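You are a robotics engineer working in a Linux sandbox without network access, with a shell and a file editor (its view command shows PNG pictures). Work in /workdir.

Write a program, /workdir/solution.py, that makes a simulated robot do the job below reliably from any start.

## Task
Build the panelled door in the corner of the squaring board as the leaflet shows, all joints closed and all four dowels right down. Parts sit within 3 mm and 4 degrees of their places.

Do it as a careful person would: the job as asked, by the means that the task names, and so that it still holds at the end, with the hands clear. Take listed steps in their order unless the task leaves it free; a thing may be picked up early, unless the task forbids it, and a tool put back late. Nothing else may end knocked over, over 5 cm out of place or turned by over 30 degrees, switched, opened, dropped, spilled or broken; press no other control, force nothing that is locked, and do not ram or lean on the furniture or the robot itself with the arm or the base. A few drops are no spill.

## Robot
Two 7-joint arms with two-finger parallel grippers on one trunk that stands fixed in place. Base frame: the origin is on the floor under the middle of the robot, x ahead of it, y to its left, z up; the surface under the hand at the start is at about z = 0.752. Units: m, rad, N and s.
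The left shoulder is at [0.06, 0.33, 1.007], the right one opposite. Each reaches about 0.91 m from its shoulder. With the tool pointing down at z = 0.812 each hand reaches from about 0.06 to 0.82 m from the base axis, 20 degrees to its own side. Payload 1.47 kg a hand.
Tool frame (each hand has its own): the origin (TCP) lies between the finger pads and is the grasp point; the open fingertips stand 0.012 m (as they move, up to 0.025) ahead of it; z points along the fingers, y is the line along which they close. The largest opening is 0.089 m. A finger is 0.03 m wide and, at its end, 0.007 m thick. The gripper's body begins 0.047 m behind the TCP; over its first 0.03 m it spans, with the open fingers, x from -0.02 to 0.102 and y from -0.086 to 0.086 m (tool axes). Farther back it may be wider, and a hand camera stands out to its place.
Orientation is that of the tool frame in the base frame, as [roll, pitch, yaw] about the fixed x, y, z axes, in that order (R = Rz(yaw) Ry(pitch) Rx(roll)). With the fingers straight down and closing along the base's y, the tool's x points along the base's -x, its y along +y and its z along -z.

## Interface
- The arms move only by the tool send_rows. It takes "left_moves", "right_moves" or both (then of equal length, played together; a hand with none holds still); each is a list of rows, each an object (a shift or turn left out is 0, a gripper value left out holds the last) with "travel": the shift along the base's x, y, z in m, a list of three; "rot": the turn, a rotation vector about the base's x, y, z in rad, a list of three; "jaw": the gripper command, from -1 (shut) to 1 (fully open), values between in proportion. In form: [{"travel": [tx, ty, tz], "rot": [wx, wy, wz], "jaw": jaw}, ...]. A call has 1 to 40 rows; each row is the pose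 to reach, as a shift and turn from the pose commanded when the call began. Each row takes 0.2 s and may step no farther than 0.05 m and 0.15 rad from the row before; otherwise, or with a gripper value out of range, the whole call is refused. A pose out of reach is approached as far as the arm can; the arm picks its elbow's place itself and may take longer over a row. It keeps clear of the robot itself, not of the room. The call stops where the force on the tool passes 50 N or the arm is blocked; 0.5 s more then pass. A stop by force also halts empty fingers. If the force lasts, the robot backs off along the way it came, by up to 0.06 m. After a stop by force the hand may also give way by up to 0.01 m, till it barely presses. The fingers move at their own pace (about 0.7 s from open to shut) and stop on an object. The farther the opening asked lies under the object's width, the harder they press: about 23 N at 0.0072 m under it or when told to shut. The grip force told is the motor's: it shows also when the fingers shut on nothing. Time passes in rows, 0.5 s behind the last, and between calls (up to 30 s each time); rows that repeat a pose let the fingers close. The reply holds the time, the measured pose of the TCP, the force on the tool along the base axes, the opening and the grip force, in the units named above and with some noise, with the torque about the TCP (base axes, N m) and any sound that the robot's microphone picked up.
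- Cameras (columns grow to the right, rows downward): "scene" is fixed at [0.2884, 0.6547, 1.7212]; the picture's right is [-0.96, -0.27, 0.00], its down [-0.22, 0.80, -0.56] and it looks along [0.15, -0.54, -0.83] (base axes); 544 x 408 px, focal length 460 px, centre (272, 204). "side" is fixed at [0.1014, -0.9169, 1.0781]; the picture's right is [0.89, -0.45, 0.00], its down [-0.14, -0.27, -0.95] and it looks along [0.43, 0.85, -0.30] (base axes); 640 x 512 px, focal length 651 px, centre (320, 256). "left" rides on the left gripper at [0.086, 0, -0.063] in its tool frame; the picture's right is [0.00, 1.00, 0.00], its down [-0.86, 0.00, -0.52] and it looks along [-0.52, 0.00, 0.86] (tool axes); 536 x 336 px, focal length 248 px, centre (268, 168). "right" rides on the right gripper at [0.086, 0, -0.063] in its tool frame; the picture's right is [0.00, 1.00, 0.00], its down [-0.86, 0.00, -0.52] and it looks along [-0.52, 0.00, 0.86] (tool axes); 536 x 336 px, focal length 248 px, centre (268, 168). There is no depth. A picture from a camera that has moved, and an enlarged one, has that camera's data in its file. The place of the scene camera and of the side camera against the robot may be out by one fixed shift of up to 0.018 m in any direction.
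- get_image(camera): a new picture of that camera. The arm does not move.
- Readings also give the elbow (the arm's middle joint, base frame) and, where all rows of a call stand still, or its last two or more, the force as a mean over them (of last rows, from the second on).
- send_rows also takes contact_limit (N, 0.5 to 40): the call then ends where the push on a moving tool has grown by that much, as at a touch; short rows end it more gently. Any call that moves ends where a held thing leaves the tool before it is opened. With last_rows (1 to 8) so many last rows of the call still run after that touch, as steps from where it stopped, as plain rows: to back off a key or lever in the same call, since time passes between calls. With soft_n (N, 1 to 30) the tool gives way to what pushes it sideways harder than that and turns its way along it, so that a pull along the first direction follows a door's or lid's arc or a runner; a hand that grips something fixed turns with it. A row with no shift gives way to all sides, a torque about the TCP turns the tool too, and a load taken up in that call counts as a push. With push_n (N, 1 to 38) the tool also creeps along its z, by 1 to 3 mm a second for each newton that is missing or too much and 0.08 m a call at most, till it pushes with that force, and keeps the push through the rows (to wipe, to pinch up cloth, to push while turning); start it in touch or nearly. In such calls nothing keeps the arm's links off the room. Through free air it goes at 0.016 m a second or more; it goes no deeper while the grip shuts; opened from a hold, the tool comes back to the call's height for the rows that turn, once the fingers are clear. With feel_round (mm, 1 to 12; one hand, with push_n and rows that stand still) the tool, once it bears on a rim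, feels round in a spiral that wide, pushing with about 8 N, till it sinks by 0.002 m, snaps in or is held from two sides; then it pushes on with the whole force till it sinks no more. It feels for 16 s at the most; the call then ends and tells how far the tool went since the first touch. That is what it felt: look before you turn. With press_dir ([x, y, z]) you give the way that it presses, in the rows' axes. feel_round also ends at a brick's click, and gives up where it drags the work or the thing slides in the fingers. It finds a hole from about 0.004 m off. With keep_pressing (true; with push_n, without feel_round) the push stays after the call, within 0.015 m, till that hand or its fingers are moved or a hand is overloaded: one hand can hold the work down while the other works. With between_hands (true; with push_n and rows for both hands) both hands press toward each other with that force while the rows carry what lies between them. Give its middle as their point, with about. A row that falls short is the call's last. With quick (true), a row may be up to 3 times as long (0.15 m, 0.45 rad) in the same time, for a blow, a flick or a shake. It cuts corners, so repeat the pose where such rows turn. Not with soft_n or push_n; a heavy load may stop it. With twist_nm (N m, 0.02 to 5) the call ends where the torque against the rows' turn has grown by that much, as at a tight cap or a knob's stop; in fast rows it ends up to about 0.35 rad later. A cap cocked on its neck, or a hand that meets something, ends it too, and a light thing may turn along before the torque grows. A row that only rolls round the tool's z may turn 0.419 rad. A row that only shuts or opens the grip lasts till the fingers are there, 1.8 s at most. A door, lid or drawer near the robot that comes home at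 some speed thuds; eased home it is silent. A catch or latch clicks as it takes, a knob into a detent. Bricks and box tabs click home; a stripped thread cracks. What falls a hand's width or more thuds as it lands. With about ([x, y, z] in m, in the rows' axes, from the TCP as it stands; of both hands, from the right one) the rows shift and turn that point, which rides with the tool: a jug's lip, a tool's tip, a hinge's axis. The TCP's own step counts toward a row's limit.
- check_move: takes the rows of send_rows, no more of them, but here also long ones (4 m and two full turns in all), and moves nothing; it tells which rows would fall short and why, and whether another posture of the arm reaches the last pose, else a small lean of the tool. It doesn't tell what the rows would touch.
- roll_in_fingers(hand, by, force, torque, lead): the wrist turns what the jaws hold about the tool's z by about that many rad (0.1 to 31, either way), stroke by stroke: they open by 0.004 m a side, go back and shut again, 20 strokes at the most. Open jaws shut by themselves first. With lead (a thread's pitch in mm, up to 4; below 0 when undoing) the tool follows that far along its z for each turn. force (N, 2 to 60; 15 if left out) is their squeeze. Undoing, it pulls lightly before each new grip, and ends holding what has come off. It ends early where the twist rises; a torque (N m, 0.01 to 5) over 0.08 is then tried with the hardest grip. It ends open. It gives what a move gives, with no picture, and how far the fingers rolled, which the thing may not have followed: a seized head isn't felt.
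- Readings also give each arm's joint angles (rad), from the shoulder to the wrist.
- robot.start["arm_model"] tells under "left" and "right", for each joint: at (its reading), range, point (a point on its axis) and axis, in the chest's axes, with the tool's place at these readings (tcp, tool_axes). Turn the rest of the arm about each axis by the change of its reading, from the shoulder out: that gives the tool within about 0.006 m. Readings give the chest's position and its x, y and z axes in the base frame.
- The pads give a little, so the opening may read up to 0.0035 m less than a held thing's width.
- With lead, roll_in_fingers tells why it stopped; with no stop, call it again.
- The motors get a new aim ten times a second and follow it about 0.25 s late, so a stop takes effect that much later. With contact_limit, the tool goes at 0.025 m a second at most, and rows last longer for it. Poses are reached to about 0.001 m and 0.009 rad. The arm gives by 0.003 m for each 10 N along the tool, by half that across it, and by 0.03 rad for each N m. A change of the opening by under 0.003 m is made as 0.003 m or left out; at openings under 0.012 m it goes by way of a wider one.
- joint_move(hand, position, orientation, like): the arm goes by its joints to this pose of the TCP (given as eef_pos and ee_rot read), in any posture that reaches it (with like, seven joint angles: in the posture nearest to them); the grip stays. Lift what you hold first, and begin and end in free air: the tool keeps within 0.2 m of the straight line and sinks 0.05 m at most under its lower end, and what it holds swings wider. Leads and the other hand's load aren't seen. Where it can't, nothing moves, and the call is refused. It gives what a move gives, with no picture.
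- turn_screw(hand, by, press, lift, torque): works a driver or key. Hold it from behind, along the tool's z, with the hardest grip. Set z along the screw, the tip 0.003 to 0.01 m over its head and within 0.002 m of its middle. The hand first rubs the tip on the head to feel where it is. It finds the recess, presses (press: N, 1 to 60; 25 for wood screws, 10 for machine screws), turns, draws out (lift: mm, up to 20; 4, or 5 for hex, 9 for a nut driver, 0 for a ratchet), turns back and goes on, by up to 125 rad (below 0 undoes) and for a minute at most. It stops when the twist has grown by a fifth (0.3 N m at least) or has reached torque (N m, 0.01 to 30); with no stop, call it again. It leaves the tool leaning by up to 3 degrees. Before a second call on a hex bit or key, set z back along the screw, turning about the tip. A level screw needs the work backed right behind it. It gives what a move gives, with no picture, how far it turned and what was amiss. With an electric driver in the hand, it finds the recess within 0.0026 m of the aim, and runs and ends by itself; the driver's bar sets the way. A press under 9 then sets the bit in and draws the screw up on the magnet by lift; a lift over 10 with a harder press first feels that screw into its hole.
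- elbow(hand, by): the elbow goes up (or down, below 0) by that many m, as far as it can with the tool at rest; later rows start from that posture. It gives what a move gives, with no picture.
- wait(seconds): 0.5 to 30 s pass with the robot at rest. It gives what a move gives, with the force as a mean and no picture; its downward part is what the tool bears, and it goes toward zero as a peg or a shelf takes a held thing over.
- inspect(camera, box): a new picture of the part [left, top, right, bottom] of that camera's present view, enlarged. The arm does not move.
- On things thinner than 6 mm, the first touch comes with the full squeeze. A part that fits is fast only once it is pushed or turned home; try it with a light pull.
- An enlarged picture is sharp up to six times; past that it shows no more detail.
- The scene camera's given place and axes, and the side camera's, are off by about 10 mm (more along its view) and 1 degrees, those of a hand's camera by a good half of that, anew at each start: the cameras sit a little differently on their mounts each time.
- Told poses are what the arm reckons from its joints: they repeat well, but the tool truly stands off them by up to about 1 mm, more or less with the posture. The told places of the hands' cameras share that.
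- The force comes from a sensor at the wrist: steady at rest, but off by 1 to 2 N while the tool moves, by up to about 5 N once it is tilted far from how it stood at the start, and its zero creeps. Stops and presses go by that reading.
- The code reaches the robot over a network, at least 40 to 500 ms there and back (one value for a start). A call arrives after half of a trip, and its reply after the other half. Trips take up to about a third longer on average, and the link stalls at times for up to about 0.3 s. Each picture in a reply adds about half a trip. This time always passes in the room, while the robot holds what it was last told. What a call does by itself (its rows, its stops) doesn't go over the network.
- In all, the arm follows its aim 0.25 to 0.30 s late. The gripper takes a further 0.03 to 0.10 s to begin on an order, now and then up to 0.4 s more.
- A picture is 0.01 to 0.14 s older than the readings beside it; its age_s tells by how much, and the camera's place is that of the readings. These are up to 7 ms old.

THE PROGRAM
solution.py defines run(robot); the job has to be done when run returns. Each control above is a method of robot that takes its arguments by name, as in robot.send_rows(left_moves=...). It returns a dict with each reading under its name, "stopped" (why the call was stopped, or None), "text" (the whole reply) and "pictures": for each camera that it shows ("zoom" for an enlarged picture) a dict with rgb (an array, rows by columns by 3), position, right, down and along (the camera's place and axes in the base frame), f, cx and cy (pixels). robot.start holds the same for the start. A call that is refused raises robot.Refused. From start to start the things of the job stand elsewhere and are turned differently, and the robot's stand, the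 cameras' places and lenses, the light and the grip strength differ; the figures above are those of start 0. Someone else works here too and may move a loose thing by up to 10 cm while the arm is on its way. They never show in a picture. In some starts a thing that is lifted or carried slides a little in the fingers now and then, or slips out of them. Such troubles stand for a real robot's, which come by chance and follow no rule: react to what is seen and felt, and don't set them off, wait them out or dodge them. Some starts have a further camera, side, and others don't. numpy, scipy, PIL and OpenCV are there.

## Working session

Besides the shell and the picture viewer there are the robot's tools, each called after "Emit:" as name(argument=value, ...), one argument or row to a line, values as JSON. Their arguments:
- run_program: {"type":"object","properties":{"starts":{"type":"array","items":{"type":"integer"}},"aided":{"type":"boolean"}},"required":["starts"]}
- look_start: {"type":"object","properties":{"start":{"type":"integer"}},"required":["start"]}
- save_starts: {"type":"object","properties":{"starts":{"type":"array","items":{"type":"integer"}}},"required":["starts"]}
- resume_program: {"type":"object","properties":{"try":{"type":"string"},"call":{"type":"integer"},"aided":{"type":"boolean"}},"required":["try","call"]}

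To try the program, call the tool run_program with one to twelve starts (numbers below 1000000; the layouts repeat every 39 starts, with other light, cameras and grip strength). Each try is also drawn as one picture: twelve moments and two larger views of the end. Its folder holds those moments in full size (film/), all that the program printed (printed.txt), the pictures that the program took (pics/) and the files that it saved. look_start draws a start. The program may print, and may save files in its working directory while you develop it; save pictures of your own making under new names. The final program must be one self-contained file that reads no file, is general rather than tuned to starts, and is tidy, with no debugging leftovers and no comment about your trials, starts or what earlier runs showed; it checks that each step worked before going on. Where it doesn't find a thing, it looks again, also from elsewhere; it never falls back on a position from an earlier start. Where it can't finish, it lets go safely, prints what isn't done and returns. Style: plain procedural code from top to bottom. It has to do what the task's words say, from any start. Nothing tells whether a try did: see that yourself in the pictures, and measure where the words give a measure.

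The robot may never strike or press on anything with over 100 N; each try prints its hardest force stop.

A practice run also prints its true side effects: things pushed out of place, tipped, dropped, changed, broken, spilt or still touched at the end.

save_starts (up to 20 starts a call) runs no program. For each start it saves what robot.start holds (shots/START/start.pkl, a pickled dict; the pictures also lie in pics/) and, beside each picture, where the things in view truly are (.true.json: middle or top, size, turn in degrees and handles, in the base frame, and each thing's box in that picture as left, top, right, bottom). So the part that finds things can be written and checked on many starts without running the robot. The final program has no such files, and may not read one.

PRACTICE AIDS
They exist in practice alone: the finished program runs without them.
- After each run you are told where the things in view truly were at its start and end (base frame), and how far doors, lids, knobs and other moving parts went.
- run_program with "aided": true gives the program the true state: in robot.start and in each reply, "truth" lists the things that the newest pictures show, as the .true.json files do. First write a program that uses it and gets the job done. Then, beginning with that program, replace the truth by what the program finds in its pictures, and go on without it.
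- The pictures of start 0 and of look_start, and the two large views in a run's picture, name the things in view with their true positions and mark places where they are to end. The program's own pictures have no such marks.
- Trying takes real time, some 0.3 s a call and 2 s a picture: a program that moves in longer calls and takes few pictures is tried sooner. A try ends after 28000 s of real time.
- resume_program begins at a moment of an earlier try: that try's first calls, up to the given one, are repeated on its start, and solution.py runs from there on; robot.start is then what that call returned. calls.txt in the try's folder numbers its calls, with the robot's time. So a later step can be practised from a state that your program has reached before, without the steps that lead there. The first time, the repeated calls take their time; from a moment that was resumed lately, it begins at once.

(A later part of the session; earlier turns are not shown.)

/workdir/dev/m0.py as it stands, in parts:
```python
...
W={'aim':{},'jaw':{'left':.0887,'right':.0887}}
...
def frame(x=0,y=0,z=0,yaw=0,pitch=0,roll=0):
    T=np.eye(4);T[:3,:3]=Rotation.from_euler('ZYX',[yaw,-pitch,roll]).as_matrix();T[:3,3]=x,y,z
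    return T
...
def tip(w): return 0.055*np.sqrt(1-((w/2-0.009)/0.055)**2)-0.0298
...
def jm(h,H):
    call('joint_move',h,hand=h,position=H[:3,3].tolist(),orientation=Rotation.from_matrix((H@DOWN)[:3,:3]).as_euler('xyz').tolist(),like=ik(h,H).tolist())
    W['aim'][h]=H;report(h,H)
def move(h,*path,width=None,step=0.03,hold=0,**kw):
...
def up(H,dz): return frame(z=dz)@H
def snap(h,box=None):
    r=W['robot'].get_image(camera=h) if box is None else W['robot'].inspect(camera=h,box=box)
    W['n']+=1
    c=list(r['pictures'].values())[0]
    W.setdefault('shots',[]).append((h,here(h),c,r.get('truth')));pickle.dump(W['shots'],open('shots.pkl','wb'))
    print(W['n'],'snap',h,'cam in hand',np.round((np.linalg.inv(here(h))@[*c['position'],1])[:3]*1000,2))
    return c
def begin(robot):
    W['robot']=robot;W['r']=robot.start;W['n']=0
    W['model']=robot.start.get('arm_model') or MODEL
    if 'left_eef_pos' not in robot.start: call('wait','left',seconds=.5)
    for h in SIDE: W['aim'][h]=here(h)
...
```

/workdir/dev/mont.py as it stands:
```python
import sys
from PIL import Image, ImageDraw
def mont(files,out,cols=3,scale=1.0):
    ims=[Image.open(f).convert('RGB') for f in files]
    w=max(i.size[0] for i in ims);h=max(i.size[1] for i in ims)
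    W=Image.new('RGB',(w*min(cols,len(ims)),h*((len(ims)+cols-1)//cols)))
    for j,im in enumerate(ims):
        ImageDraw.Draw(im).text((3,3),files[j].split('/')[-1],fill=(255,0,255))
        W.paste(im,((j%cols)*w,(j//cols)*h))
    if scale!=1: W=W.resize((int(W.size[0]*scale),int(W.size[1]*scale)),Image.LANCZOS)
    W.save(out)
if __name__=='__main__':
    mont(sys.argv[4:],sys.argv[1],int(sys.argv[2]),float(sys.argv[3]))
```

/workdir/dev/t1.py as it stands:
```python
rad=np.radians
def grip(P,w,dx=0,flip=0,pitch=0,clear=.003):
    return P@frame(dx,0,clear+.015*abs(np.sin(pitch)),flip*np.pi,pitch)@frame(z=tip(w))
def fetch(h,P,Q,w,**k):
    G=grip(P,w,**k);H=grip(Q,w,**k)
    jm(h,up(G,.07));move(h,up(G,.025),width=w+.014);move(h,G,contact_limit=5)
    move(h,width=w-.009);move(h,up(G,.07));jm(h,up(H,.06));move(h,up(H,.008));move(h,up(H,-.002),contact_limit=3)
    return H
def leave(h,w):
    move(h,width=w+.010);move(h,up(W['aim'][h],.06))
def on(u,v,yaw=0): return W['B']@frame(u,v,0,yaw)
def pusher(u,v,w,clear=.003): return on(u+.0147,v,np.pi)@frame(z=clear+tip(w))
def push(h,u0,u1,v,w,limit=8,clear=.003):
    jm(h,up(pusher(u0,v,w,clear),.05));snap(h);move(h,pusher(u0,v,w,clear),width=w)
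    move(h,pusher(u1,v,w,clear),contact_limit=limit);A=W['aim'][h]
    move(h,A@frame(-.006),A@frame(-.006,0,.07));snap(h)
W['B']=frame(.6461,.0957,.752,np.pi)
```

```bash
cd /workdir; head -46 runs/009_start0/printed.txt | cut -c1-170; python3 dev/mont.py pics/m0.png 3 1 $(ls runs/009_start0/pics/*right.png | tail -n 10)
```

```text
1 joint r uvz [124.  391.2  83. ] err [ 0.2 -0.2  0.6] [0.003 0.002 0.001]  F [-0.7, 0.5, 0.1] w 0.0505 0.0 t 95.2 real 2.9
2 send_ r uvz [123.8 391.1  36.9] err [ 0.4 -0.1 -0.5] [0.002 0.004 0.001]  F [-0.6, 0.3, 0.0] w 0.0725 0.0 t 96.2 real 1.5
3 send_ r uvz [124.8 391.3  12.1] err [-0.6 -0.3 -0.3] [0.002 0.004 0.001]  F [-0.6, 0.3, -0.1] w 0.0725 0.1 t 97.9 real 1.8
4 send_ r uvz [124.7 391.3  12.5] err [-0.5 -0.3  0.1] [0.001 0.002 0.001]  F [-0.4, 0.4, 0.0] w 0.058 22.2 t 99.5 real 2.0
5 send_ r uvz [124.9 391.3  82.6] err [-0.7 -0.3  0.2] [0.001 0.002 0.001]  F [-0.6, 0.4, -0.5] w 0.058 22.4 t 100.7 real 1.9
6 joint r uvz [235.7  82.2  84.3] err [-0.7  0.3 -0.1] [-0.002 -0.002 -0.001]  F [-0.8, 0.5, -0.7] w 0.058 22.7 t 105.5 real 7.7
7 send_ r uvz [234.5  82.5  32.8] err [ 0.5 -0.   0.4] [-0.    -0.004 -0.   ]  F [-0.4, 0.4, -0.4] w 0.058 22.8 t 106.5 real 1.7
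8 send_ r uvz [234.7  82.8  24.8] err [ 0.3 -0.3  2.4] [-0.002 -0.002 -0.   ] stopped in row 1 F [-0.7, 0.5, 0.2] w 0.058 23.1 t 107.8 real 2.5
9 snap right cam in hand [86.13  0.52 63.03]
10 send_ r uvz [234.7  82.9  24.7] err [ 0.3 -0.4 -0.1] [-0.002 -0.002 -0.   ]  F [-0.7, 0.4, -0.1] w 0.0679 0.0 t 109.0 real 1.3
11 send_ r uvz [235.   82.7  84.9] err [ 0.  -0.2  0.1] [-0.002 -0.004 -0.   ]  F [-0.6, 0.1, 0.0] w 0.0679 0.0 t 110.0 real 1.2
12 joint r uvz [287.   82.1  75.9] err [-0.3  0.4  0.1] [-0.001 -0.     0.002]  F [-0.5, 0.2, 0.2] w 0.0679 0.0 t 112.5 real 2.7
13 snap right cam in hand [87.    0.09 63.8 ]
14 send_ r uvz [286.3  82.4  25.7] err [ 0.4  0.1 -0.1] [-0.002 -0.     0.002]  F [-0.5, 0.3, -0.3] w 0.0499 0.0 t 113.7 real 1.3
15 send_ r uvz [105.6  81.8  25.4] err [-10.9   0.7  -0.4] [-0.002  0.     0.   ] stopped in row 7 F [-1.6, 0.4, -0.2] w 0.0499 0.2 t 122.1 real 12.5
16 send_ r uvz [111.4  82.5  96.2] err [ 0.2 -0.   0.4] [-0.001 -0.001 -0.   ]  F [-0.5, 0.6, -0.3] w 0.0499 0.1 t 123.6 real 2.5
17 snap right cam in hand [8.676e+01 6.000e-02 6.381e+01]
18 joint r uvz [241.4 378.7  82.4] err [-0.1 -0.2 -0. ] [ 0.003 -0.003  0.001]  F [-0.9, 0.7, -0.2] w 0.0499 0.0 t 126.5 real 3.0
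19 send_ r uvz [241.9 379.1  37. ] err [-0.6 -0.6 -0.4] [ 0.004 -0.002 -0.001]  F [-0.7, 0.5, -0.1] w 0.0719 0.1 t 127.5 real 1.4
20 send_ r uvz [241.7 378.7  12.8] err [-0.4 -0.2  0.4] [ 0.003 -0.003 -0.001]  F [-0.5, 0.1, -0.2] w 0.0719 0.0 t 129.2 real 2.1
21 send_ r uvz [241.8 378.7  12.7] err [-0.5 -0.2  0.3] [ 0.003 -0.003  0.001]  F [-0.5, 0.3, -0.1] w 0.0487 0.1 t 130.2 real 1.6
22 send_ r uvz [241.8 378.7  82.9] err [-0.5 -0.2  0.5] [ 0.001 -0.002  0.001]  F [-0.8, 0.4, -0.2] w 0.0487 0.0 t 131.4 real 1.8
23 joint r uvz [235.  207.1  84.4] err [ 0.   0.4 -0. ] [ 0.     0.001 -0.001]  F [-0.8, 0.4, 0.2] w 0.0487 0.0 t 135.9 real 5.1
24 send_ r uvz [234.6 207.3  32.7] err [0.4 0.2 0.3] [ 0.     0.001 -0.   ]  F [-0.6, 0.9, 0.2] w 0.0487 0.1 t 136.9 real 1.4
25 send_ r uvz [234.9 207.2  23.3] err [0.1 0.3 0.9] [ 0.     0.001 -0.   ]  F [-0.9, 0.7, 0.9] w 0.0487 0.0 t 138.0 real 1.9
26 send_ r uvz [235.  207.3  21.9] err [ 0.   0.2 -0.5] [ 0.     0.001 -0.   ]  F [-0.5, 0.6, 0.0] w 0.0679 0.0 t 139.0 real 1.1
27 send_ r uvz [235.5 208.1  82.7] err [-0.5 -0.6  0.3] [ 0.002 -0.002 -0.   ]  F [-0.6, 0.2, -0.2] w 0.0679 0.0 t 140.4 real 2.0
28 joint r uvz [286.4 207.7  75.8] err [ 0.3 -0.2 -0. ] [ 0.002 -0.    -0.001]  F [-0.6, 0.4, 0.2] w 0.0679 0.1 t 142.9 real 2.8
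29 snap right cam in hand [86.7  -0.31 63.5 ]
30 send_ r uvz [286.3 207.1  26. ] err [0.4 0.4 0.2] [ 0.002 -0.    -0.003]  F [0.0, 0.3, 0.1] w 0.0499 0.0 t 144.1 real 1.3
31 send_ r uvz [ 94.7 207.4  26.1] err [0.  0.1 0.3] [ 0.002 -0.    -0.003]  F [-0.5, 0.3, 0.0] w 0.0499 0.1 t 152.5 real 9.7
32 send_ r uvz [100.8 207.3  95.9] err [-0.1  0.2  0.1] [ 0.004 -0.002 -0.003]  F [-0.6, 0.3, -0.2] w 0.0499 0.1 t 153.9 real 1.9
33 snap right cam in hand [86.93  0.09 63.63]
34 joint r uvz [100.5 516.2  86.1] err [ 0.1 -1.   0.2] [ 0.004  0.002 -0.001]  F [-0.7, 0.4, -0.2] w 0.0499 0.0 t 156.0 real 2.2
35 send_ r uvz [100.7 515.5  41.2] err [-0.1 -0.3  0.3] [0.002 0.002 0.001]  F [-0.4, 0.5, 0.3] w 0.0441 0.0 t 157.0 real 1.2
36 send_ r uvz [100.5 515.4  15.2] err [ 0.1 -0.2 -0.7] [0.002 0.004 0.001]  F [-0.6, 0.2, 0.1] w 0.0441 0.0 t 158.7 real 1.8
37 send_ r uvz [100.3 515.4  15.5] err [ 0.3 -0.2 -0.4] [0.002 0.002 0.001]  F [-0.5, 0.1, 0.1] w 0.0299 19.1 t 159.9 real 1.8
38 send_ r uvz [100.8 515.8  86.3] err [-0.2 -0.6  0.4] [0.002 0.002 0.001]  F [-0.9, 0.0, -0.1] w 0.0299 19.5 t 161.1 real 2.6
39 joint r uvz [220.1  82.5  87.8] err [-0.1 -0.  -0.1] [0.002 0.002 0.002]  F [0.1, 0.2, -0.3] w 0.0299 19.2 t 163.0 real 4.3
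40 send_ r uvz [219.6  83.   35.7] err [ 0.4 -0.5 -0.2] [0.002 0.002 0.002]  F [-0.9, 0.1, -0.3] w 0.0299 19.3 t 164.2 real 2.2
41 send_ r uvz [219.9  82.5  27.5] err [ 0.1 -0.   1.6] [0.002 0.002 0.002] stopped in row 1 F [-0.3, 0.8, 0.1] w 0.0299 19.1 t 165.5 real 2.2
42 snap right cam in hand [86.08  0.54 63.17]
43 send_ r uvz [219.9  82.5  27.5] err [ 0.1 -0.  -0. ] [0.002 0.002 0.002]  F [-0.4, 0.7, 0.1] w 0.0403 0.0 t 166.7 real 1.4
44 send_ r uvz [220.6  82.7  86.9] err [-0.6 -0.2 -0.6] [0.002 0.002 0.002]  F [-0.9, 0.2, -0.1] w 0.0403 0.0 t 167.8 real 1.3
45 joint r uvz [257.9  82.5  75.5] err [-0.2 -0.  -0.3] [-0.004  0.002  0.003]  F [-0.5, 0.6, 0.0] w 0.0403 0.2 t 170.3 real 2.9
46 snap right cam in hand [86.47  0.11 63.57]
```

View /workdir/pics/m0.png

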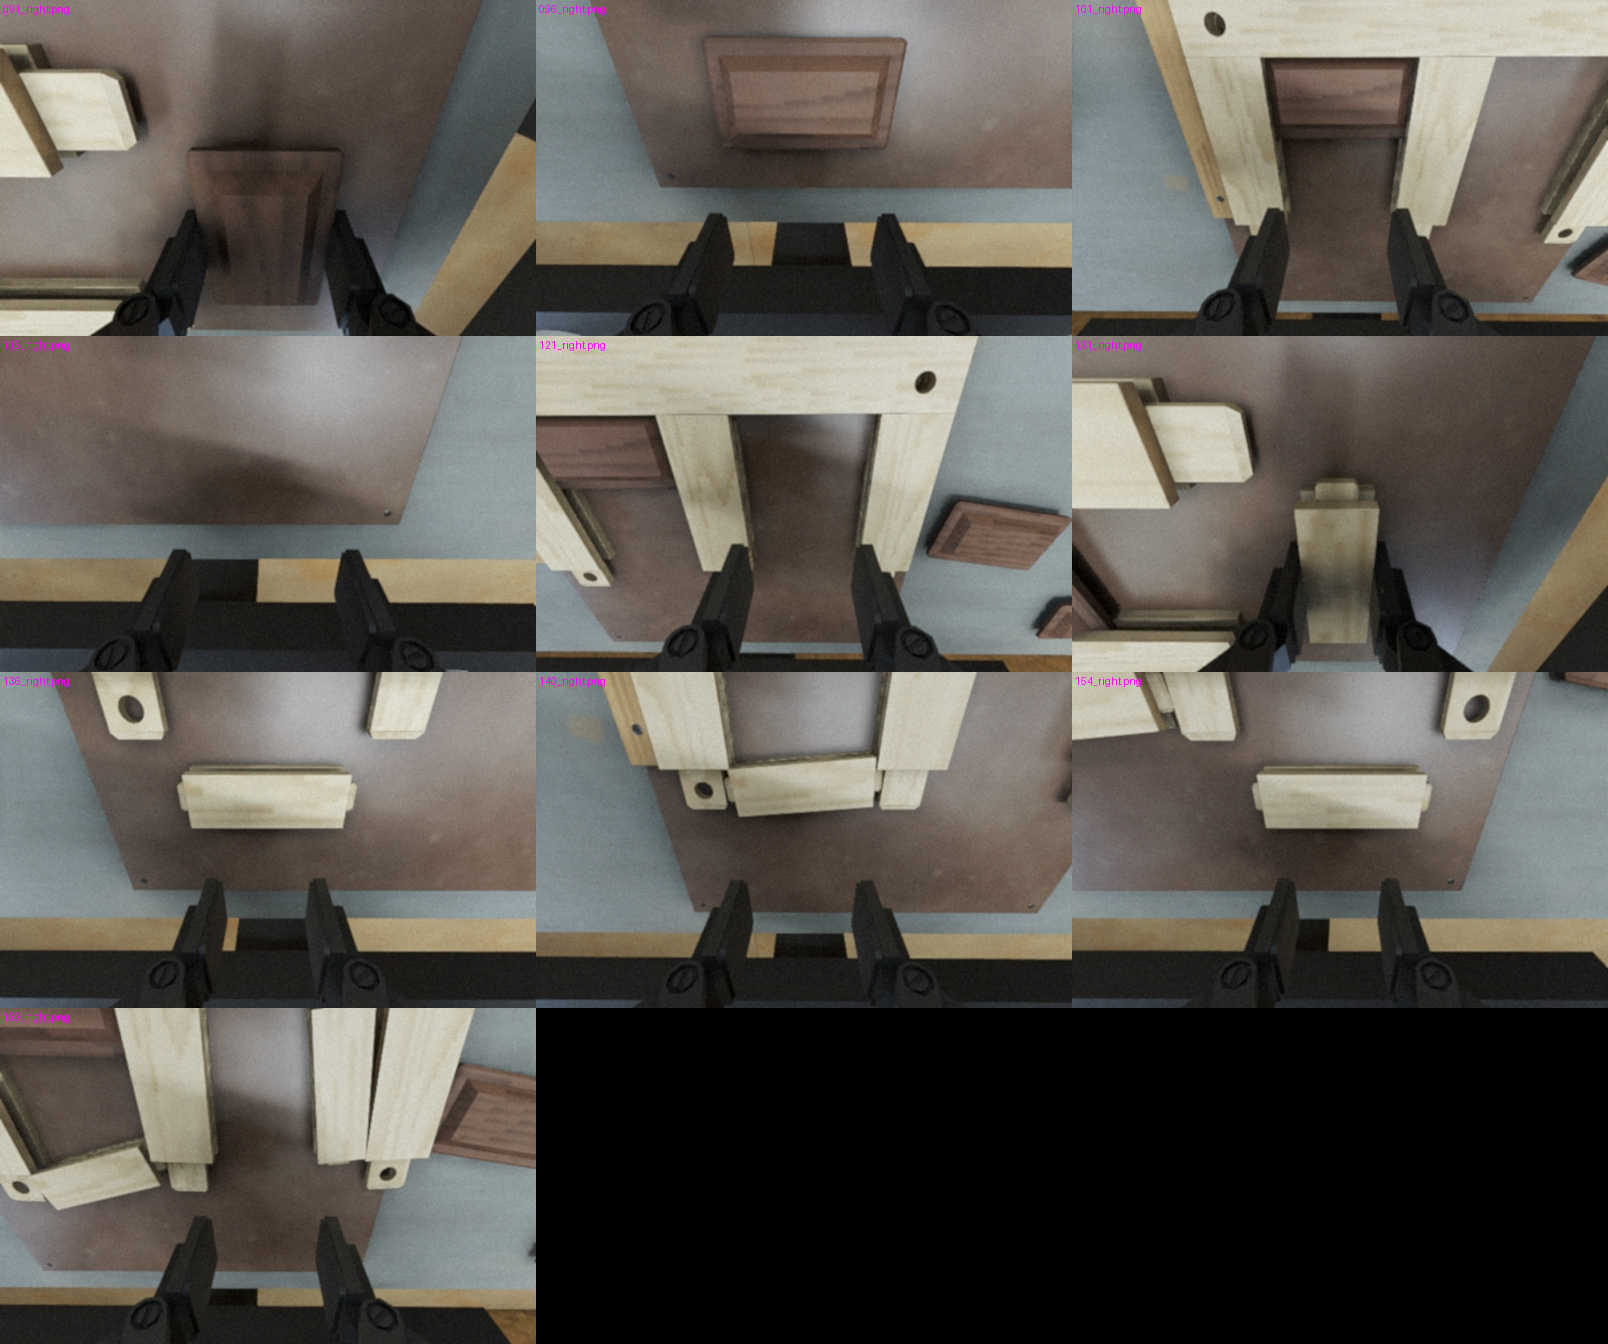

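```bash
cd /workdir; cat dev/m0.py dev/t1.py > solution.py; cat >> solution.py <<'E'
def slide(h,way,limit=4):
    A=W['aim'][h];u0,v0=way[0]
    for u,v in way[1:]:
        if move(h,frame(u0-u,v0-v)@A,contact_limit=limit): return
def run(robot):
    begin(robot)
    W['jaw']['right']=.05
    T=lambda x,y,a:frame(x,y,.74,rad(a))
    h='right'
    fetch(h,T(.4789,-.4301,-81.8),on(.235,.2075,-np.pi/2),.058,flip=1);slide(h,[(.235,.2075),(.092,.2075)]);leave(h,.058)
    push(h,.128,.092,.2075,.05)
    for P,v in((T(.5455,-.4195,-89.94),.0825),(T(.4694,-.5408,-172.98),.2075)):
        fetch(h,P,on(.215,v,np.pi/2),.03,flip=1 if v<.1 else 0);snap(h)
        slide(h,[(.215,v),(.197,v+.002),(.181,v+.002),(.181,v-.001),(.181,v+.006),(.181,v+.0023),(.165,v+.0023),(.128,v+.001)]);leave(h,.03)
        push(h,.150,.116,v,.05)
    fetch(h,T(.3882,-.4205,-87.58),on(.235,.0825,np.pi/2),.058);slide(h,[(.235,.0825),(.165,.0825)]);leave(h,.058)
    push(h,.201,.168,.0825,.05)
    fetch(h,T(.501,-.271,-100),on(.235,.209,np.pi/2),.058);slide(h,[(.235,.209),(.165,.2085)]);leave(h,.058)
    push(h,.201,.168,.2075,.05)
    V=up(on(.13,.145,np.pi),.15)
    jm(h,V);snap(h)
    F=lambda v:on(.145,v,np.pi)@frame(z=.009+tip(0))
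    move(h,up(F(.31),.04),width=0.0)
    move(h,F(.31),contact_limit=4);move(h,F(.2964),contact_limit=4);move(h,F(.31),up(F(.31),.04),V);snap(h)
E
```

```text
(no output)
```

Emit:
resume_program(
  try="009_start0",
  call=79,
  aided=true,
)

```text
start 0: the program ran to its end; ended at 282 s after 106 calls; force stops 0; side effects: none; picture: runs/010_start0/film.png
truly, at the start (base frame, m): door stile middle [0.517, 0.17, 0.75], turned 1.0 degrees; end rail middle [0.525, 0.436, 0.75], turned 53.0 degrees; short muntin middle [0.468, -0.541, 0.75], turned -173.0 degrees; raised panel middle [0.521, -0.296, 0.75], turned -111.0 degrees; raised panel middle [0.404, -0.283, 0.75], turned -108.0 degrees; door stile middle [0.695, 0.246, 0.75], turned 1.0 degrees; end rail middle [0.381, 0.359, 0.75], turned 1.0 degrees; short muntin middle [0.545, -0.42, 0.75], turned -90.0 degrees; raised panel middle [0.478, -0.43, 0.75], turned -82.0 degrees; raised panel middle [0.388, -0.421, 0.75], turned -88.0 degrees; lock rail middle [0.62, -0.386, 0.75], turned -6.0 degrees; walnut dowel middle [0.658, 0.391, 0.771], turned -89.0 degrees; walnut dowel middle [0.702, 0.392, 0.771], turned -89.0 degrees; walnut dowel middle [0.659, 0.347, 0.771], turned -89.0 degrees; walnut dowel middle [0.703, 0.348, 0.771], turned -89.0 degrees; leaflet middle [0.843, -0.165, 0.873], turned -98.0 degrees
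truly, at the end (base frame, m): door stile middle [0.626, -0.05, 0.762], turned -90.0 degrees; end rail middle [0.545, -0.174, 0.762], turned 89.0 degrees; short muntin middle [0.546, -0.111, 0.762], turned -90.0 degrees; raised panel middle [0.584, 0.013, 0.762], turned 90.0 degrees; raised panel middle [0.404, -0.283, 0.75], turned -108.0 degrees; door stile middle [0.695, 0.246, 0.75], turned 1.0 degrees; end rail middle [0.545, 0.075, 0.762], turned -90.0 degrees; short muntin middle [0.545, 0.013, 0.762], turned -90.0 degrees; raised panel middle [0.469, -0.363, 0.75], turned -82.0 degrees; raised panel middle [0.508, 0.013, 0.762], turned -90.0 degrees; lock rail middle [0.545, -0.049, 0.762], turned -90.0 degrees; walnut dowel middle [0.658, 0.391, 0.771], turned -89.0 degrees; walnut dowel middle [0.702, 0.392, 0.771], turned -89.0 degrees; walnut dowel middle [0.659, 0.347, 0.771], turned -89.0 degrees; walnut dowel middle [0.703, 0.348, 0.771], turned -89.0 degrees; leaflet middle [0.843, -0.165, 0.873], turned -98.0 degrees
.001 0.003]  F [-0.4, 0.2, 0.2] w 0.0719 0.0 t 251.1 real 1.9
86 send_ r uvz [145.  366.1  12.3] err [ 0.1  0.6 -0.1] [0.004 0.001 0.003]  F [-0.4, 0.2, 0.2] w 0.0487 0.0 t 252.3 real 1.7
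87 send_ r uvz [145.4 366.2  82.7] err [-0.3  0.5  0.3] [ 0.004 -0.     0.005]  F [-0.7, 0.2, 0.2] w 0.0487 0.0 t 253.6 real 2.0
88 joint r uvz [234.3 210.4  84.5] err [ 0.7 -1.4  0.1] [-0.003 -0.    -0.   ]  F [-0.5, 0.2, 0.1] w 0.0487 0.1 t 255.7 real 3.2
89 send_ r uvz [234.9 209.   32.2] err [ 0.1 -0.  -0.2] [-0.003 -0.002 -0.   ]  F [-0.5, 0.0, 0.3] w 0.0487 0.0 t 257.5 real 2.5
90 send_ r uvz [234.7 208.9  23.1] err [0.3 0.1 0.7] [-0.003 -0.    -0.   ] stopped in row 1 F [-0.3, 0.2, 0.6] w 0.0487 0.1 t 258.9 real 2.1
91 send_ r uvz [178.3 208.8  23.2] err [-13.3  -0.3   0.1] [-0.003 -0.    -0.   ] stopped in row 3 F [-0.6, 0.3, 0.1] w 0.0487 0.0 t 262.2 real 3.7
92 send_ r uvz [178.1 208.7  23.2] err [ 0.2 -0.1  0.1] [-0.003 -0.002 -0.   ]  F [-0.4, 0.4, 0.0] w 0.0679 0.0 t 263.2 real 1.3
93 send_ r uvz [177.9 208.8  83.3] err [ 0.4 -0.2  0.2] [-0.002 -0.002 -0.   ]  F [-0.4, 0.0, 0.0] w 0.0679 0.0 t 264.5 real 1.6
94 joint r uvz [215.9 208.1  76. ] err [-0.2 -0.6  0.2] [ 0.001 -0.002  0.   ]  F [-0.4, 0.2, -0.2] w 0.0679 0.0 t 267.1 real 3.6
95 snap right cam in hand [ 8.643e+01 -6.000e-02  6.313e+01]
96 send_ r uvz [215.5 207.1  26.1] err [0.2 0.4 0.3] [ 0.001 -0.002 -0.002]  F [-0.3, 0.1, 0.0] w 0.0499 0.0 t 268.4 real 1.4
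97 send_ r uvz [182.8 207.8  26.1] err [-0.1 -0.3  0.3] [ 0.001 -0.002 -0.002]  F [-0.4, 0.2, 0.0] w 0.0499 0.0 t 270.3 real 2.3
98 send_ r uvz [189.  207.6  96.2] err [-0.3 -0.1  0.4] [ 0.001 -0.004 -0.002]  F [-0.4, 0.1, 0.2] w 0.0499 0.0 t 271.8 real 2.2
99 snap right cam in hand [86.85  0.31 63.35]
100 joint r uvz [130.3 144.5 150.6] err [-0.3  0.5  0.6] [ 0.001 -0.002 -0.002]  F [0.0, 0.4, -0.1] w 0.0499 0.3 t 273.2 real 2.0
101 snap right cam in hand [86.63  0.21 63.13]
102 send_ r uvz [145.2 310.   73.9] err [-0.2  0.   0.4] [-0.001 -0.002 -0.   ]  F [-0.5, 0.0, 0.3] w 0.0 18.4 t 275.4 real 3.3
103 send_ r uvz [145.7 310.2  33.3] err [-0.7 -0.2 -0.2] [-0.002  0.     0.   ]  F [-0.5, 0.0, -0.1] w 0.0 18.6 t 277.6 real 4.0
104 send_ r uvz [144.8 301.8  33.5] err [ 0.2 -5.4  0. ] [-0.002 -0.002 -0.002] stopped in row 1 F [-0.4, -0.8, -0.1] w 0.0 18.9 t 279.1 real 4.1
105 send_ r uvz [130.4 144.7 149.4] err [-0.4  0.3 -0.6] [-0.004  0.     0.   ]  F [-0.3, 0.0, -0.1] w 0.0 18.6 t 281.7 real 5.6
106 snap right cam in hand [86.6   0.17 63.9 ]
```

```bash
cd /workdir; head -84 runs/010_start0/printed.txt | cut -c1-170 | grep -v snap | sed -n '1,8p;15,62p'; python3 dev/mont.py pics/m0.png 3 1 $(ls runs/010_start0/pics/*right.png | tail -n 12)
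```

```text
1 joint r uvz [167.6 525.7  83. ] err [-0.4  0.1  0.6] [ 0.002 -0.    -0.002]  F [-0.8, 0.4, 0.1] w 0.0499 0.0 t 127.4 real 4.7
2 send_ r uvz [166.9 525.7  37.3] err [ 0.3  0.1 -0.1] [ 0.002  0.002 -0.002]  F [-0.8, 0.2, 0.1] w 0.0719 0.0 t 128.5 real 1.8
3 send_ r uvz [166.9 525.6  12.2] err [ 0.3  0.2 -0.2] [ 0.002 -0.    -0.002]  F [-0.6, 0.5, -0.2] w 0.0719 0.1 t 130.1 real 2.7
4 send_ r uvz [167.  525.6  12.2] err [ 0.2  0.2 -0.2] [ 0.002 -0.    -0.002]  F [-0.6, 0.6, -0.1] w 0.0487 0.1 t 131.2 real 2.1
5 send_ r uvz [167.6 525.8  82.4] err [-0.4  0.  -0. ] [ 0.002 -0.    -0.003]  F [-0.4, 0.2, -0.3] w 0.0487 0.1 t 132.4 real 2.2
6 joint r uvz [235.2 207.   84.4] err [-0.2  0.5 -0. ] [-0.002  0.002  0.006]  F [-0.6, 0.3, 0.2] w 0.0487 0.0 t 137.8 real 8.1
7 send_ r uvz [235.  207.9  32.7] err [ 0.  -0.4  0.3] [-0.003  0.004  0.006]  F [-0.3, 0.3, 0.0] w 0.0487 0.0 t 138.8 real 2.0
8 send_ r uvz [234.8 207.7  23.2] err [ 0.2 -0.2  0.8] [-0.002  0.002  0.006] stopped in row 1 F [-0.3, 0.4, 0.8] w 0.0487 0.1 t 140.3 real 2.4
16 send_ r uvz [113.5 208.   95.4] err [-0.8 -0.5 -0.4] [ 0.001 -0.002  0.   ]  F [-0.6, 0.4, 0.0] w 0.0499 0.1 t 156.4 real 2.8
18 joint r uvz [100.7 515.3  85.6] err [-0.1 -0.1 -0.3] [ 0.003 -0.002 -0.001]  F [-0.7, 0.1, 0.1] w 0.0499 0.0 t 159.8 real 5.0
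19 send_ r uvz [100.1 515.3  41. ] err [ 0.5 -0.1  0.1] [ 0.003 -0.004 -0.001]  F [-0.3, 0.5, 0.3] w 0.0441 0.1 t 160.8 real 1.6
20 send_ r uvz [100.2 515.2  15.7] err [ 0.4  0.  -0.2] [ 0.003 -0.002 -0.001]  F [-0.4, 0.3, 0.1] w 0.0441 0.1 t 162.4 real 2.7
21 send_ r uvz [100.1 515.3  16.1] err [ 0.5 -0.1  0.2] [ 0.003 -0.002 -0.001]  F [-0.4, 0.3, 0.6] w 0.0299 19.3 t 163.7 real 2.5
22 send_ r uvz [101.3 515.   85.6] err [-0.7  0.2 -0.3] [-0.     0.004 -0.001]  F [-0.3, 0.7, -0.5] w 0.0299 19.1 t 164.9 real 3.1
23 joint r uvz [215.2  82.3  87.5] err [-0.2  0.2 -0.4] [-0.     0.003  0.   ]  F [-0.6, 0.2, 0.0] w 0.0299 19.4 t 166.8 real 4.9
24 send_ r uvz [215.   81.8  36.4] err [-0.   0.7  0.5] [ 0.002 -0.001  0.   ]  F [-0.3, 0.5, 0.1] w 0.0299 19.0 t 167.9 real 2.8
25 send_ r uvz [215.1  82.8  28. ] err [-0.1 -0.3  2.1] [-0.     0.002  0.   ] stopped in row 1 F [-0.6, 0.4, 0.6] w 0.0299 19.5 t 169.2 real 3.3
27 send_ r uvz [196.9  85.   27.8] err [ 0.1 -0.5 -0.2] [-0.     0.002  0.   ]  F [-0.7, 0.3, 0.0] w 0.0299 19.1 t 170.7 real 3.7
28 send_ r uvz [180.6  84.6  27.8] err [ 0.4 -0.1 -0.2] [-0.     0.002  0.   ]  F [-0.3, 0.5, 0.3] w 0.0299 19.7 t 172.2 real 3.9
29 send_ r uvz [180.8  81.4  27.7] err [ 0.2  0.1 -0.3] [-0.     0.002  0.   ]  F [-0.3, 0.5, 0.1] w 0.0299 18.8 t 173.0 real 2.2
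30 send_ r uvz [181.2  88.7  27.8] err [-0.2 -0.2 -0.2] [-0.     0.002  0.   ]  F [-0.6, 0.8, 0.3] w 0.0299 19.0 t 173.9 real 3.2
31 send_ r uvz [181.1  84.9  27.9] err [-0.1 -0.1 -0.1] [-0.     0.002  0.   ]  F [-0.4, 0.6, 0.4] w 0.0299 19.2 t 174.7 real 2.2
32 send_ r uvz [164.5  85.2  27.8] err [ 0.5 -0.4 -0.2] [-0.     0.002  0.   ]  F [-0.9, 0.4, 0.4] w 0.0299 19.3 t 176.0 real 3.1
33 send_ r uvz [127.5  83.4  27.7] err [ 0.5  0.1 -0.3] [-0.     0.002  0.   ]  F [-0.4, 0.2, 0.0] w 0.0299 19.5 t 178.2 real 5.0
34 send_ r uvz [128.3  83.7  27.9] err [-0.3 -0.2 -0.1] [-0.     0.002  0.   ]  F [-0.4, 0.2, 0.2] w 0.0403 0.0 t 179.2 real 1.8
35 send_ r uvz [128.5  84.2  87.2] err [-0.5 -0.7 -0.8] [-0.     0.002  0.   ]  F [-0.5, 0.3, -0.3] w 0.0403 0.0 t 180.4 real 1.8
36 joint r uvz [164.1  82.8  76. ] err [ 0.6 -0.3  0.2] [ 0.004 -0.    -0.002]  F [-0.4, 0.5, 0.2] w 0.0403 0.0 t 183.1 real 3.8
38 send_ r uvz [164.8  82.5  26.1] err [-0.1 -0.   0.3] [ 0.002 -0.     0.   ]  F [-0.4, 0.1, 0.0] w 0.0505 0.0 t 184.3 real 2.3
39 send_ r uvz [130.6  82.5  26.2] err [ 0.1 -0.   0.4] [ 0.004 -0.     0.   ]  F [-0.5, 0.8, 0.1] w 0.0505 0.1 t 186.3 real 4.3
40 send_ r uvz [137.1  82.8  95.5] err [-0.4 -0.3 -0.3] [ 0.004 -0.     0.   ]  F [-0.8, 0.7, -0.5] w 0.0505 0.1 t 187.9 real 3.1
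42 joint r uvz [176.8 636.9  86.4] err [-0.1 -0.4  0.5] [ 0.003  0.003 -0.001]  F [-0.6, 0.2, 0.1] w 0.0505 0.0 t 191.0 real 4.9
43 send_ r uvz [176.5 636.5  40.8] err [ 0.2  0.  -0.1] [0.003 0.002 0.001]  F [-0.3, 0.7, 0.2] w 0.0444 0.1 t 192.0 real 2.3
44 send_ r uvz [176.7 636.7  15.6] err [ 0.  -0.2 -0.3] [0.003 0.002 0.001]  F [-0.5, 0.4, 0.2] w 0.0444 0.1 t 193.7 real 3.7
45 send_ r uvz [176.7 636.6  15.6] err [ 0.  -0.1 -0.3] [0.003 0.002 0.001]  F [-0.6, 0.5, 0.2] w 0.0299 18.5 t 194.9 real 3.6
46 send_ r uvz [176.9 636.2  86.3] err [-0.2  0.3  0.4] [0.003 0.003 0.001]  F [-0.8, 0.2, 0.1] w 0.0299 18.2 t 196.2 real 3.5
47 joint r uvz [214.9 206.6  87.8] err [ 0.1  0.9 -0.1] [ 0.002  0.001 -0.   ]  F [-0.6, 0.0, 0.0] w 0.0299 18.0 t 198.2 real 6.5
48 send_ r uvz [214.9 207.2  35.6] err [ 0.1  0.3 -0.3] [ 0.002  0.    -0.003]  F [-0.5, 0.6, -0.2] w 0.0299 17.8 t 199.3 real 3.1
49 send_ r uvz [214.6 207.2  27.3] err [0.4 0.3 1.4] [ 0.002  0.    -0.003] stopped in row 1 F [-0.6, 0.4, 0.5] w 0.0299 18.3 t 200.6 real 3.2
51 send_ r uvz [196.6 209.8  27.3] err [ 0.4 -0.3 -0. ] [ 0.002  0.    -0.003]  F [-0.8, 0.6, 0.4] w 0.0299 18.1 t 202.2 real 3.6
52 send_ r uvz [180.9 209.7  27.4] err [ 0.1 -0.2  0.1] [ 0.002  0.    -0.003]  F [-0.6, 0.2, 0.1] w 0.0299 18.3 t 203.4 real 3.6
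53 send_ r uvz [180.9 206.6  27.7] err [ 0.1 -0.1  0.4] [ 0.002  0.    -0.003]  F [-0.5, 0.0, 0.1] w 0.0299 18.3 t 204.3 real 2.2
54 send_ r uvz [181.4 213.2  27.4] err [-0.4  0.3  0.1] [ 0.002  0.    -0.003]  F [-0.5, 0.3, -0.3] w 0.0299 18.0 t 205.2 real 3.1
55 send_ r uvz [181.2 209.5  27.4] err [-0.2  0.3  0.1] [ 0.002  0.    -0.003]  F [-0.9, 0.3, 0.2] w 0.0299 18.6 t 206.1 real 2.9
56 send_ r uvz [164.7 209.9  27.8] err [ 0.3 -0.1  0.5] [ 0.002  0.    -0.003]  F [-0.5, 0.5, 0.4] w 0.0299 18.4 t 207.3 real 3.4
57 send_ r uvz [128.1 209.1  27.6] err [-0.1 -0.6  0.3] [ 0.002  0.002 -0.003]  F [-0.6, 0.3, 0.8] w 0.0299 18.9 t 209.5 real 6.3
58 send_ r uvz [128.1 208.8  27.5] err [-0.1 -0.3  0.2] [ 0.002  0.    -0.003]  F [-0.5, 0.6, 0.3] w 0.0403 0.1 t 210.5 real 2.1
59 send_ r uvz [128.6 209.1  87.5] err [-0.6 -0.6  0.2] [ 0.002  0.    -0.003]  F [0.0, 0.1, 0.2] w 0.0403 0.0 t 211.6 real 2.3
60 joint r uvz [164.6 207.5  76.3] err [ 0.1 -0.   0.5] [-0.001 -0.     0.004]  F [-0.6, 0.3, 0.0] w 0.0403 0.1 t 214.1 real 5.1
62 send_ r uvz [165.2 207.6  25.6] err [-0.5 -0.1 -0.2] [-0.002 -0.     0.002]  F [-0.5, 0.5, -0.1] w 0.0505 0.0 t 215.4 real 2.1
63 send_ r uvz [130.9 207.9  25.6] err [-0.2 -0.4 -0.2] [-0.001  0.002  0.002]  F [-0.3, 0.3, 0.1] w 0.0505 0.0 t 217.4 real 5.7
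64 send_ r uvz [137.3 207.7  95.6] err [-0.6 -0.2 -0.2] [-0.001 -0.     0.002]  F [-0.6, 0.3, 0.2] w 0.0505 0.0 t 218.9 real 2.8
66 joint r uvz [257.1 515.2  82.1] err [ 0.8  1.  -0.3] [ 0.002 -0.004  0.004]  F [-0.5, 0.2, -0.1] w 0.0505 0.0 t 221.6 real 4.2
67 send_ r uvz [257.4 516.1  37.6] err [0.5 0.1 0.2] [ 0.002 -0.004  0.004]  F [-0.6, 0.1, 0.2] w 0.0725 0.1 t 223.4 real 3.1
68 send_ r uvz [258.  516.4  12.4] err [-0.1 -0.2 -0. ] [ 0.002 -0.002  0.004]  F [-0.3, 0.3, 0.0] w 0.0725 0.0 t 225.1 real 3.0
69 send_ r uvz [258.2 516.4  12.6] err [-0.3 -0.2  0.2] [ 0.002 -0.002  0.004]  F [-0.3, 0.3, -0.1] w 0.058 22.5 t 226.7 real 3.5
70 send_ r uvz [257.9 516.2  83. ] err [0.  0.  0.6] [ 0.004 -0.001  0.004]  F [-0.4, 0.0, -0.6] w 0.058 22.9 t 227.9 real 3.1
```

View /workdir/pics/m0.png

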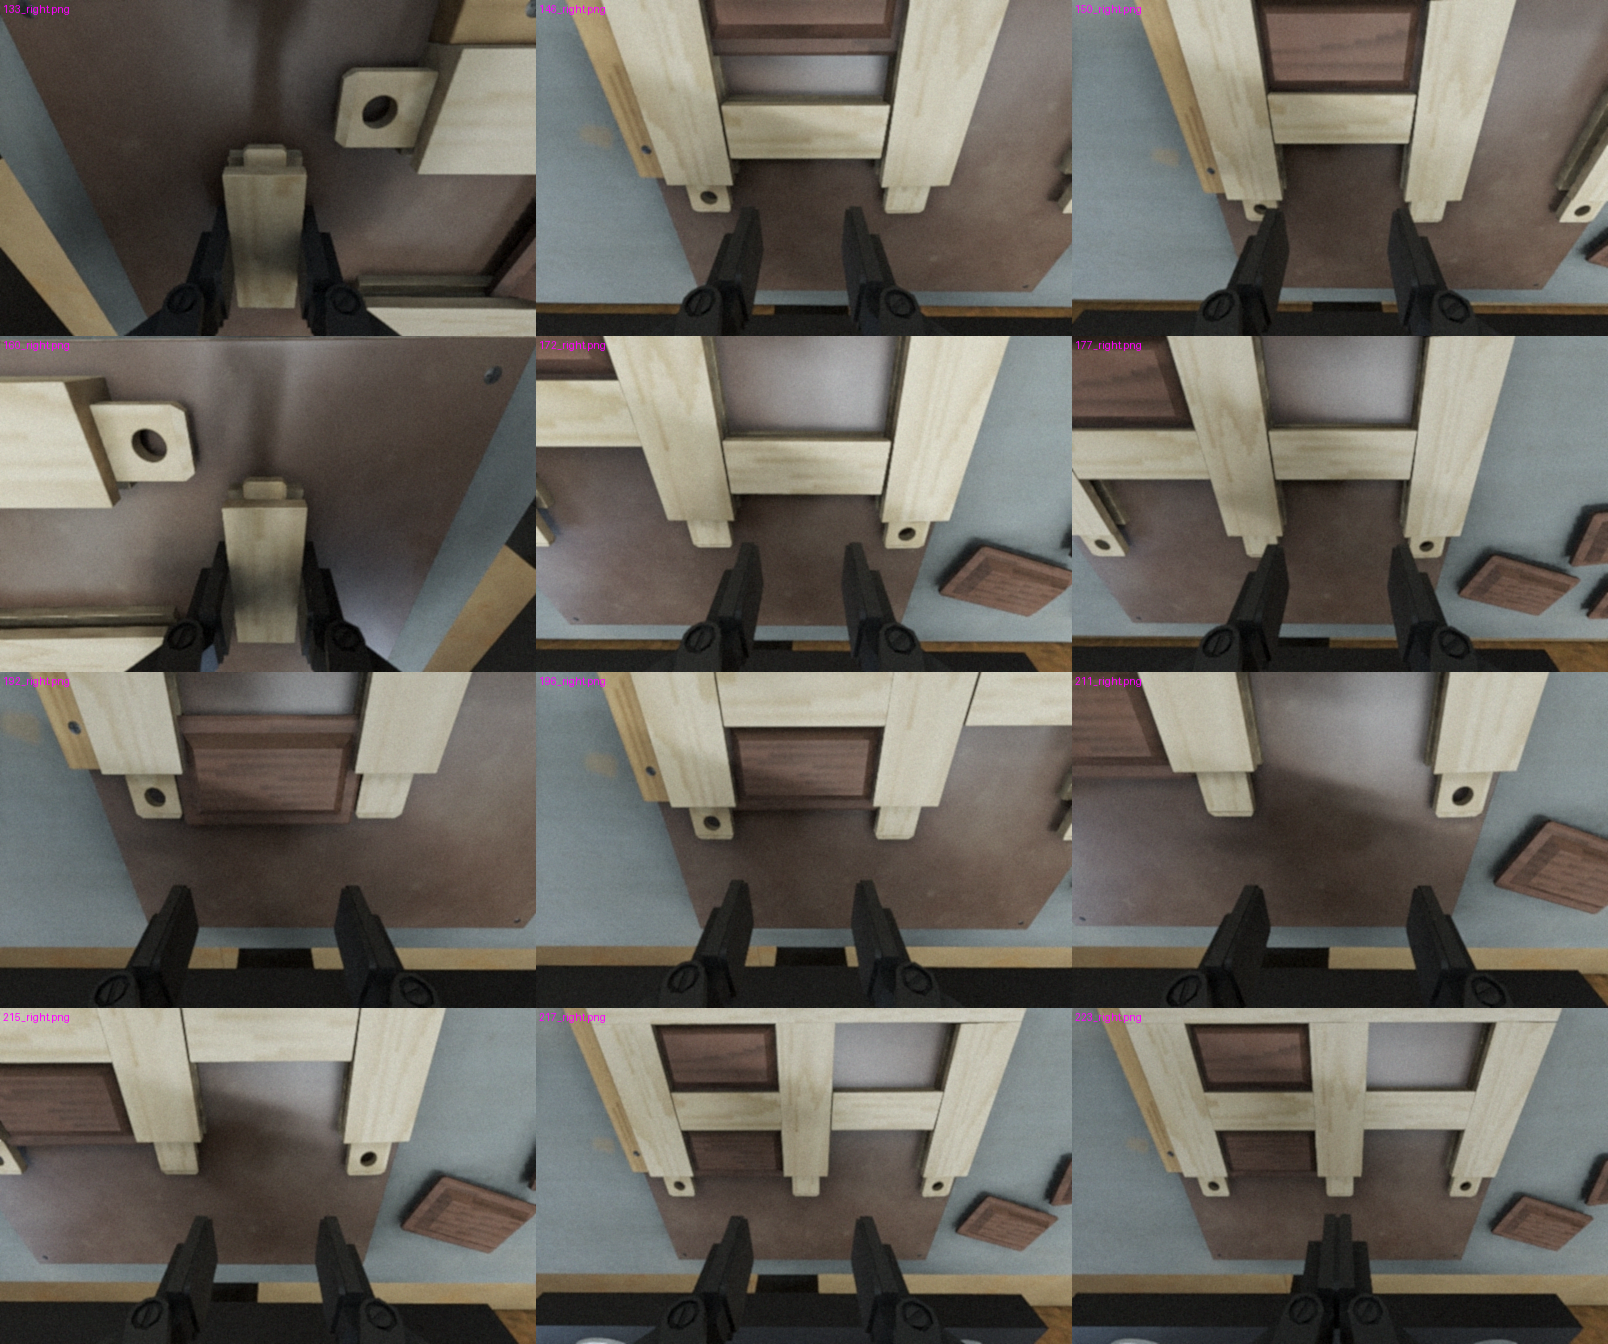

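```bash
cd /workdir; tail -1 runs/010_start0/calls.txt; cat dev/m0.py dev/t1.py > solution.py; cat >> solution.py <<'E'
def run(robot):
    begin(robot)
    W['jaw']['right']=.0
    T=lambda x,y,a:frame(x,y,.74,rad(a))
    jm('right',frame(.33,-.52,1.0))
    h='left'
    fetch(h,T(.694,.2465,.87),on(.232,.145,-np.pi/2),.04);snap(h);leave(h,.04)
    push(h,.262,.19,.145,.07,limit=10)
    K=T(.6796,.3704,1.1)
    for (a,b),(u,v),mode in(((-1,-1),(.177,.02),0),((-1,1),(.025,.02),1),((1,-1),(.177,.27),2)):
        G=frame(*(K@[a*.022,b*.022,0,1])[:2],.778+tip(.01))
        H=frame(*on(u,v)[:2,3],.752+.032+tip(.01))
        jm(h,up(G,.07));snap(h);move(h,up(G,.025),width=.024);move(h,G,contact_limit=4);move(h,width=.001);move(h,up(G,.06));snap(h)
        if mode==1: H=frame(.0015)@H
        if mode==2: H=frame(0,.0015)@H
        jm(h,up(H,.05));move(h,up(H,.025));snap(h)
        if mode==0:
            move(h,up(H,.011),contact_limit=4);move(h,width=.024);snap(h);move(h,width=.001);move(h,up(H,.03),contact_limit=15);snap(h)
        move(h,up(H,-.003),contact_limit=8);snap(h)
        if W['aim'][h][2,3]>H[2,3]+.002:
            move(h,hold=5,push_n=8,soft_n=2);snap(h)
        leave(h,.014);snap(h)
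E
```

```text
185 281.8 s get_image
```

Emit:
resume_program(
  try="010_start0",
  call=185,
  aided=true,
)

```text
start 0: the program ran to its end; ended at 364 s after 71 calls; force stops 0; side effects: none; picture: runs/011_start0/film.png
truly, at the start (base frame, m): door stile middle [0.517, 0.17, 0.75], turned 1.0 degrees; end rail middle [0.525, 0.436, 0.75], turned 53.0 degrees; short muntin middle [0.468, -0.541, 0.75], turned -173.0 degrees; raised panel middle [0.521, -0.296, 0.75], turned -111.0 degrees; raised panel middle [0.404, -0.283, 0.75], turned -108.0 degrees; door stile middle [0.695, 0.246, 0.75], turned 1.0 degrees; end rail middle [0.381, 0.359, 0.75], turned 1.0 degrees; short muntin middle [0.545, -0.42, 0.75], turned -90.0 degrees; raised panel middle [0.478, -0.43, 0.75], turned -82.0 degrees; raised panel middle [0.388, -0.421, 0.75], turned -88.0 degrees; lock rail middle [0.62, -0.386, 0.75], turned -6.0 degrees; walnut dowel middle [0.658, 0.391, 0.771], turned -89.0 degrees; walnut dowel middle [0.702, 0.392, 0.771], turned -89.0 degrees; walnut dowel middle [0.659, 0.347, 0.771], turned -89.0 degrees; walnut dowel middle [0.703, 0.348, 0.771], turned -89.0 degrees; leaflet middle [0.843, -0.165, 0.873], turned -98.0 degrees
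truly, at the end (base frame, m): door stile middle [0.626, -0.05, 0.762], turned -90.0 degrees; end rail middle [0.545, -0.175, 0.762], turned 90.0 degrees; short muntin middle [0.546, -0.112, 0.762], turned -90.0 degrees; raised panel middle [0.584, 0.013, 0.762], turned 90.0 degrees; raised panel middle [0.404, -0.283, 0.75], turned -108.0 degrees; door stile middle [0.465, -0.049, 0.762], turned 90.0 degrees; end rail middle [0.545, 0.075, 0.762], turned -90.0 degrees; short muntin middle [0.545, 0.013, 0.762], turned -90.0 degrees; raised panel middle [0.469, -0.363, 0.75], turned -82.0 degrees; raised panel middle [0.508, 0.013, 0.762], turned -90.0 degrees; lock rail middle [0.545, -0.049, 0.762], turned -90.0 degrees; walnut dowel middle [0.621, 0.075, 0.777], turned -89.0 degrees; walnut dowel middle [0.702, 0.392, 0.771], turned -89.0 degrees; walnut dowel middle [0.469, 0.076, 0.777], turned -85.0 degrees; walnut dowel middle [0.47, -0.174, 0.777], turned -89.0 degrees; leaflet middle [0.843, -0.165, 0.873], turned -98.0 degrees
nd_ l uvz [ -11.3 -296.3  110.5] err [ 0.2  0.  -0.6] [ 0.002  0.002 -0.   ]  F [-0.3, 1.0, -0.4] w 0.0099 22.9 t 340.6 real 3.1
48 snap left cam in hand [85.87  0.   64.37]
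49 joint l uvz [ 23.7  20.1 106.4] err [-0.2 -0.1 -0.7] [ 0.002  0.002 -0.   ]  F [0.0, 1.0, -0.5] w 0.0099 22.5 t 342.2 real 6.5
50 send_ l uvz [24.2 19.7 81.6] err [-0.7  0.3 -0.5] [ 0.002  0.002 -0.   ]  F [-0.4, 1.0, -0.6] w 0.0099 22.9 t 343.2 real 2.5
51 snap left cam in hand [86.17 -0.2  64.17]
52 send_ l uvz [23.7 20.  56.7] err [-0.2  0.   2.6] [ 0.002  0.004 -0.002]  F [-4.3, 1.8, 4.3] w 0.0099 23.4 t 345.1 real 4.7
53 snap left cam in hand [85.85 -0.23 63.74]
54 send_ l uvz [23.9 19.9 56.7] err [-0.4  0.1  2.6] [ 0.002  0.002 -0.   ]  F [-0.2, 0.6, -0.5] w 0.0235 0.2 t 346.7 real 2.9
55 send_ l uvz [ 23.7  20.  113.2] err [-0.2  0.  -0.9] [ 0.002  0.002 -0.002]  F [-0.8, 0.6, -0.9] w 0.0235 0.1 t 347.8 real 2.1
56 snap left cam in hand [86.37 -0.12 64.07]
57 joint l uvz [ -56.4 -251.6  121. ] err [ 0.5 -1.5 -0.1] [ 0.002  0.002 -0.002]  F [-0.3, 1.1, -0.6] w 0.0235 0.1 t 350.1 real 4.1
58 snap left cam in hand [8.547e+01 7.000e-02 6.387e+01]
59 send_ l uvz [ -56.1 -253.2   76.4] err [0.2 0.1 0.3] [ 0.002  0.002 -0.002]  F [-0.2, 0.6, -0.5] w 0.0235 0.0 t 352.1 real 3.1
60 send_ l uvz [ -55.8 -252.6   51. ] err [-0.1 -0.5 -0.1] [ 0.002  0.002 -0.   ]  F [-0.1, 0.9, -0.3] w 0.0235 0.1 t 353.8 real 3.0
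61 send_ l uvz [ -55.8 -252.6   51.2] err [-0.1 -0.5  0.1] [ 0.002  0.002 -0.   ]  F [0.0, 0.8, -0.1] w 0.0099 23.8 t 354.8 real 2.3
62 send_ l uvz [ -55.5 -253.   110.5] err [-0.4 -0.1 -0.6] [ 0.002  0.004 -0.002]  F [-0.6, 0.8, -0.8] w 0.0099 23.1 t 356.1 real 3.2
63 snap left cam in hand [86.34 -0.12 64.75]
64 joint l uvz [177.3 269.2 107.2] err [-0.3 -0.7  0.1] [ 0.002  0.002 -0.   ]  F [-0.4, 1.0, -0.7] w 0.0099 22.6 t 358.1 real 4.9
65 send_ l uvz [176.6 268.5  83. ] err [0.4 0.  0.9] [ 0.002  0.002 -0.   ]  F [-0.3, 0.7, -0.1] w 0.0099 23.2 t 359.0 real 2.3
66 snap left cam in hand [85.57 -0.2  63.07]
67 send_ l uvz [177.  269.1  57.3] err [ 0.  -0.6  3.2] [ 0.002  0.002 -0.   ]  F [-1.2, 0.6, 4.2] w 0.0099 22.6 t 360.9 real 4.7
68 snap left cam in hand [85.77  0.   63.67]
69 send_ l uvz [177.1 269.   57.2] err [-0.1 -0.5  3.1] [ 0.002  0.002 -0.   ]  F [-0.5, 0.8, -0.4] w 0.0235 0.2 t 362.6 real 3.4
70 send_ l uvz [177.3 267.7 113.5] err [-0.3  0.8 -0.6] [ 0.002  0.002 -0.   ]  F [-0.1, 0.7, -1.1] w 0.0235 0.0 t 363.6 real 2.1
71 snap left cam in hand [85.77 -0.3  64.17]
```

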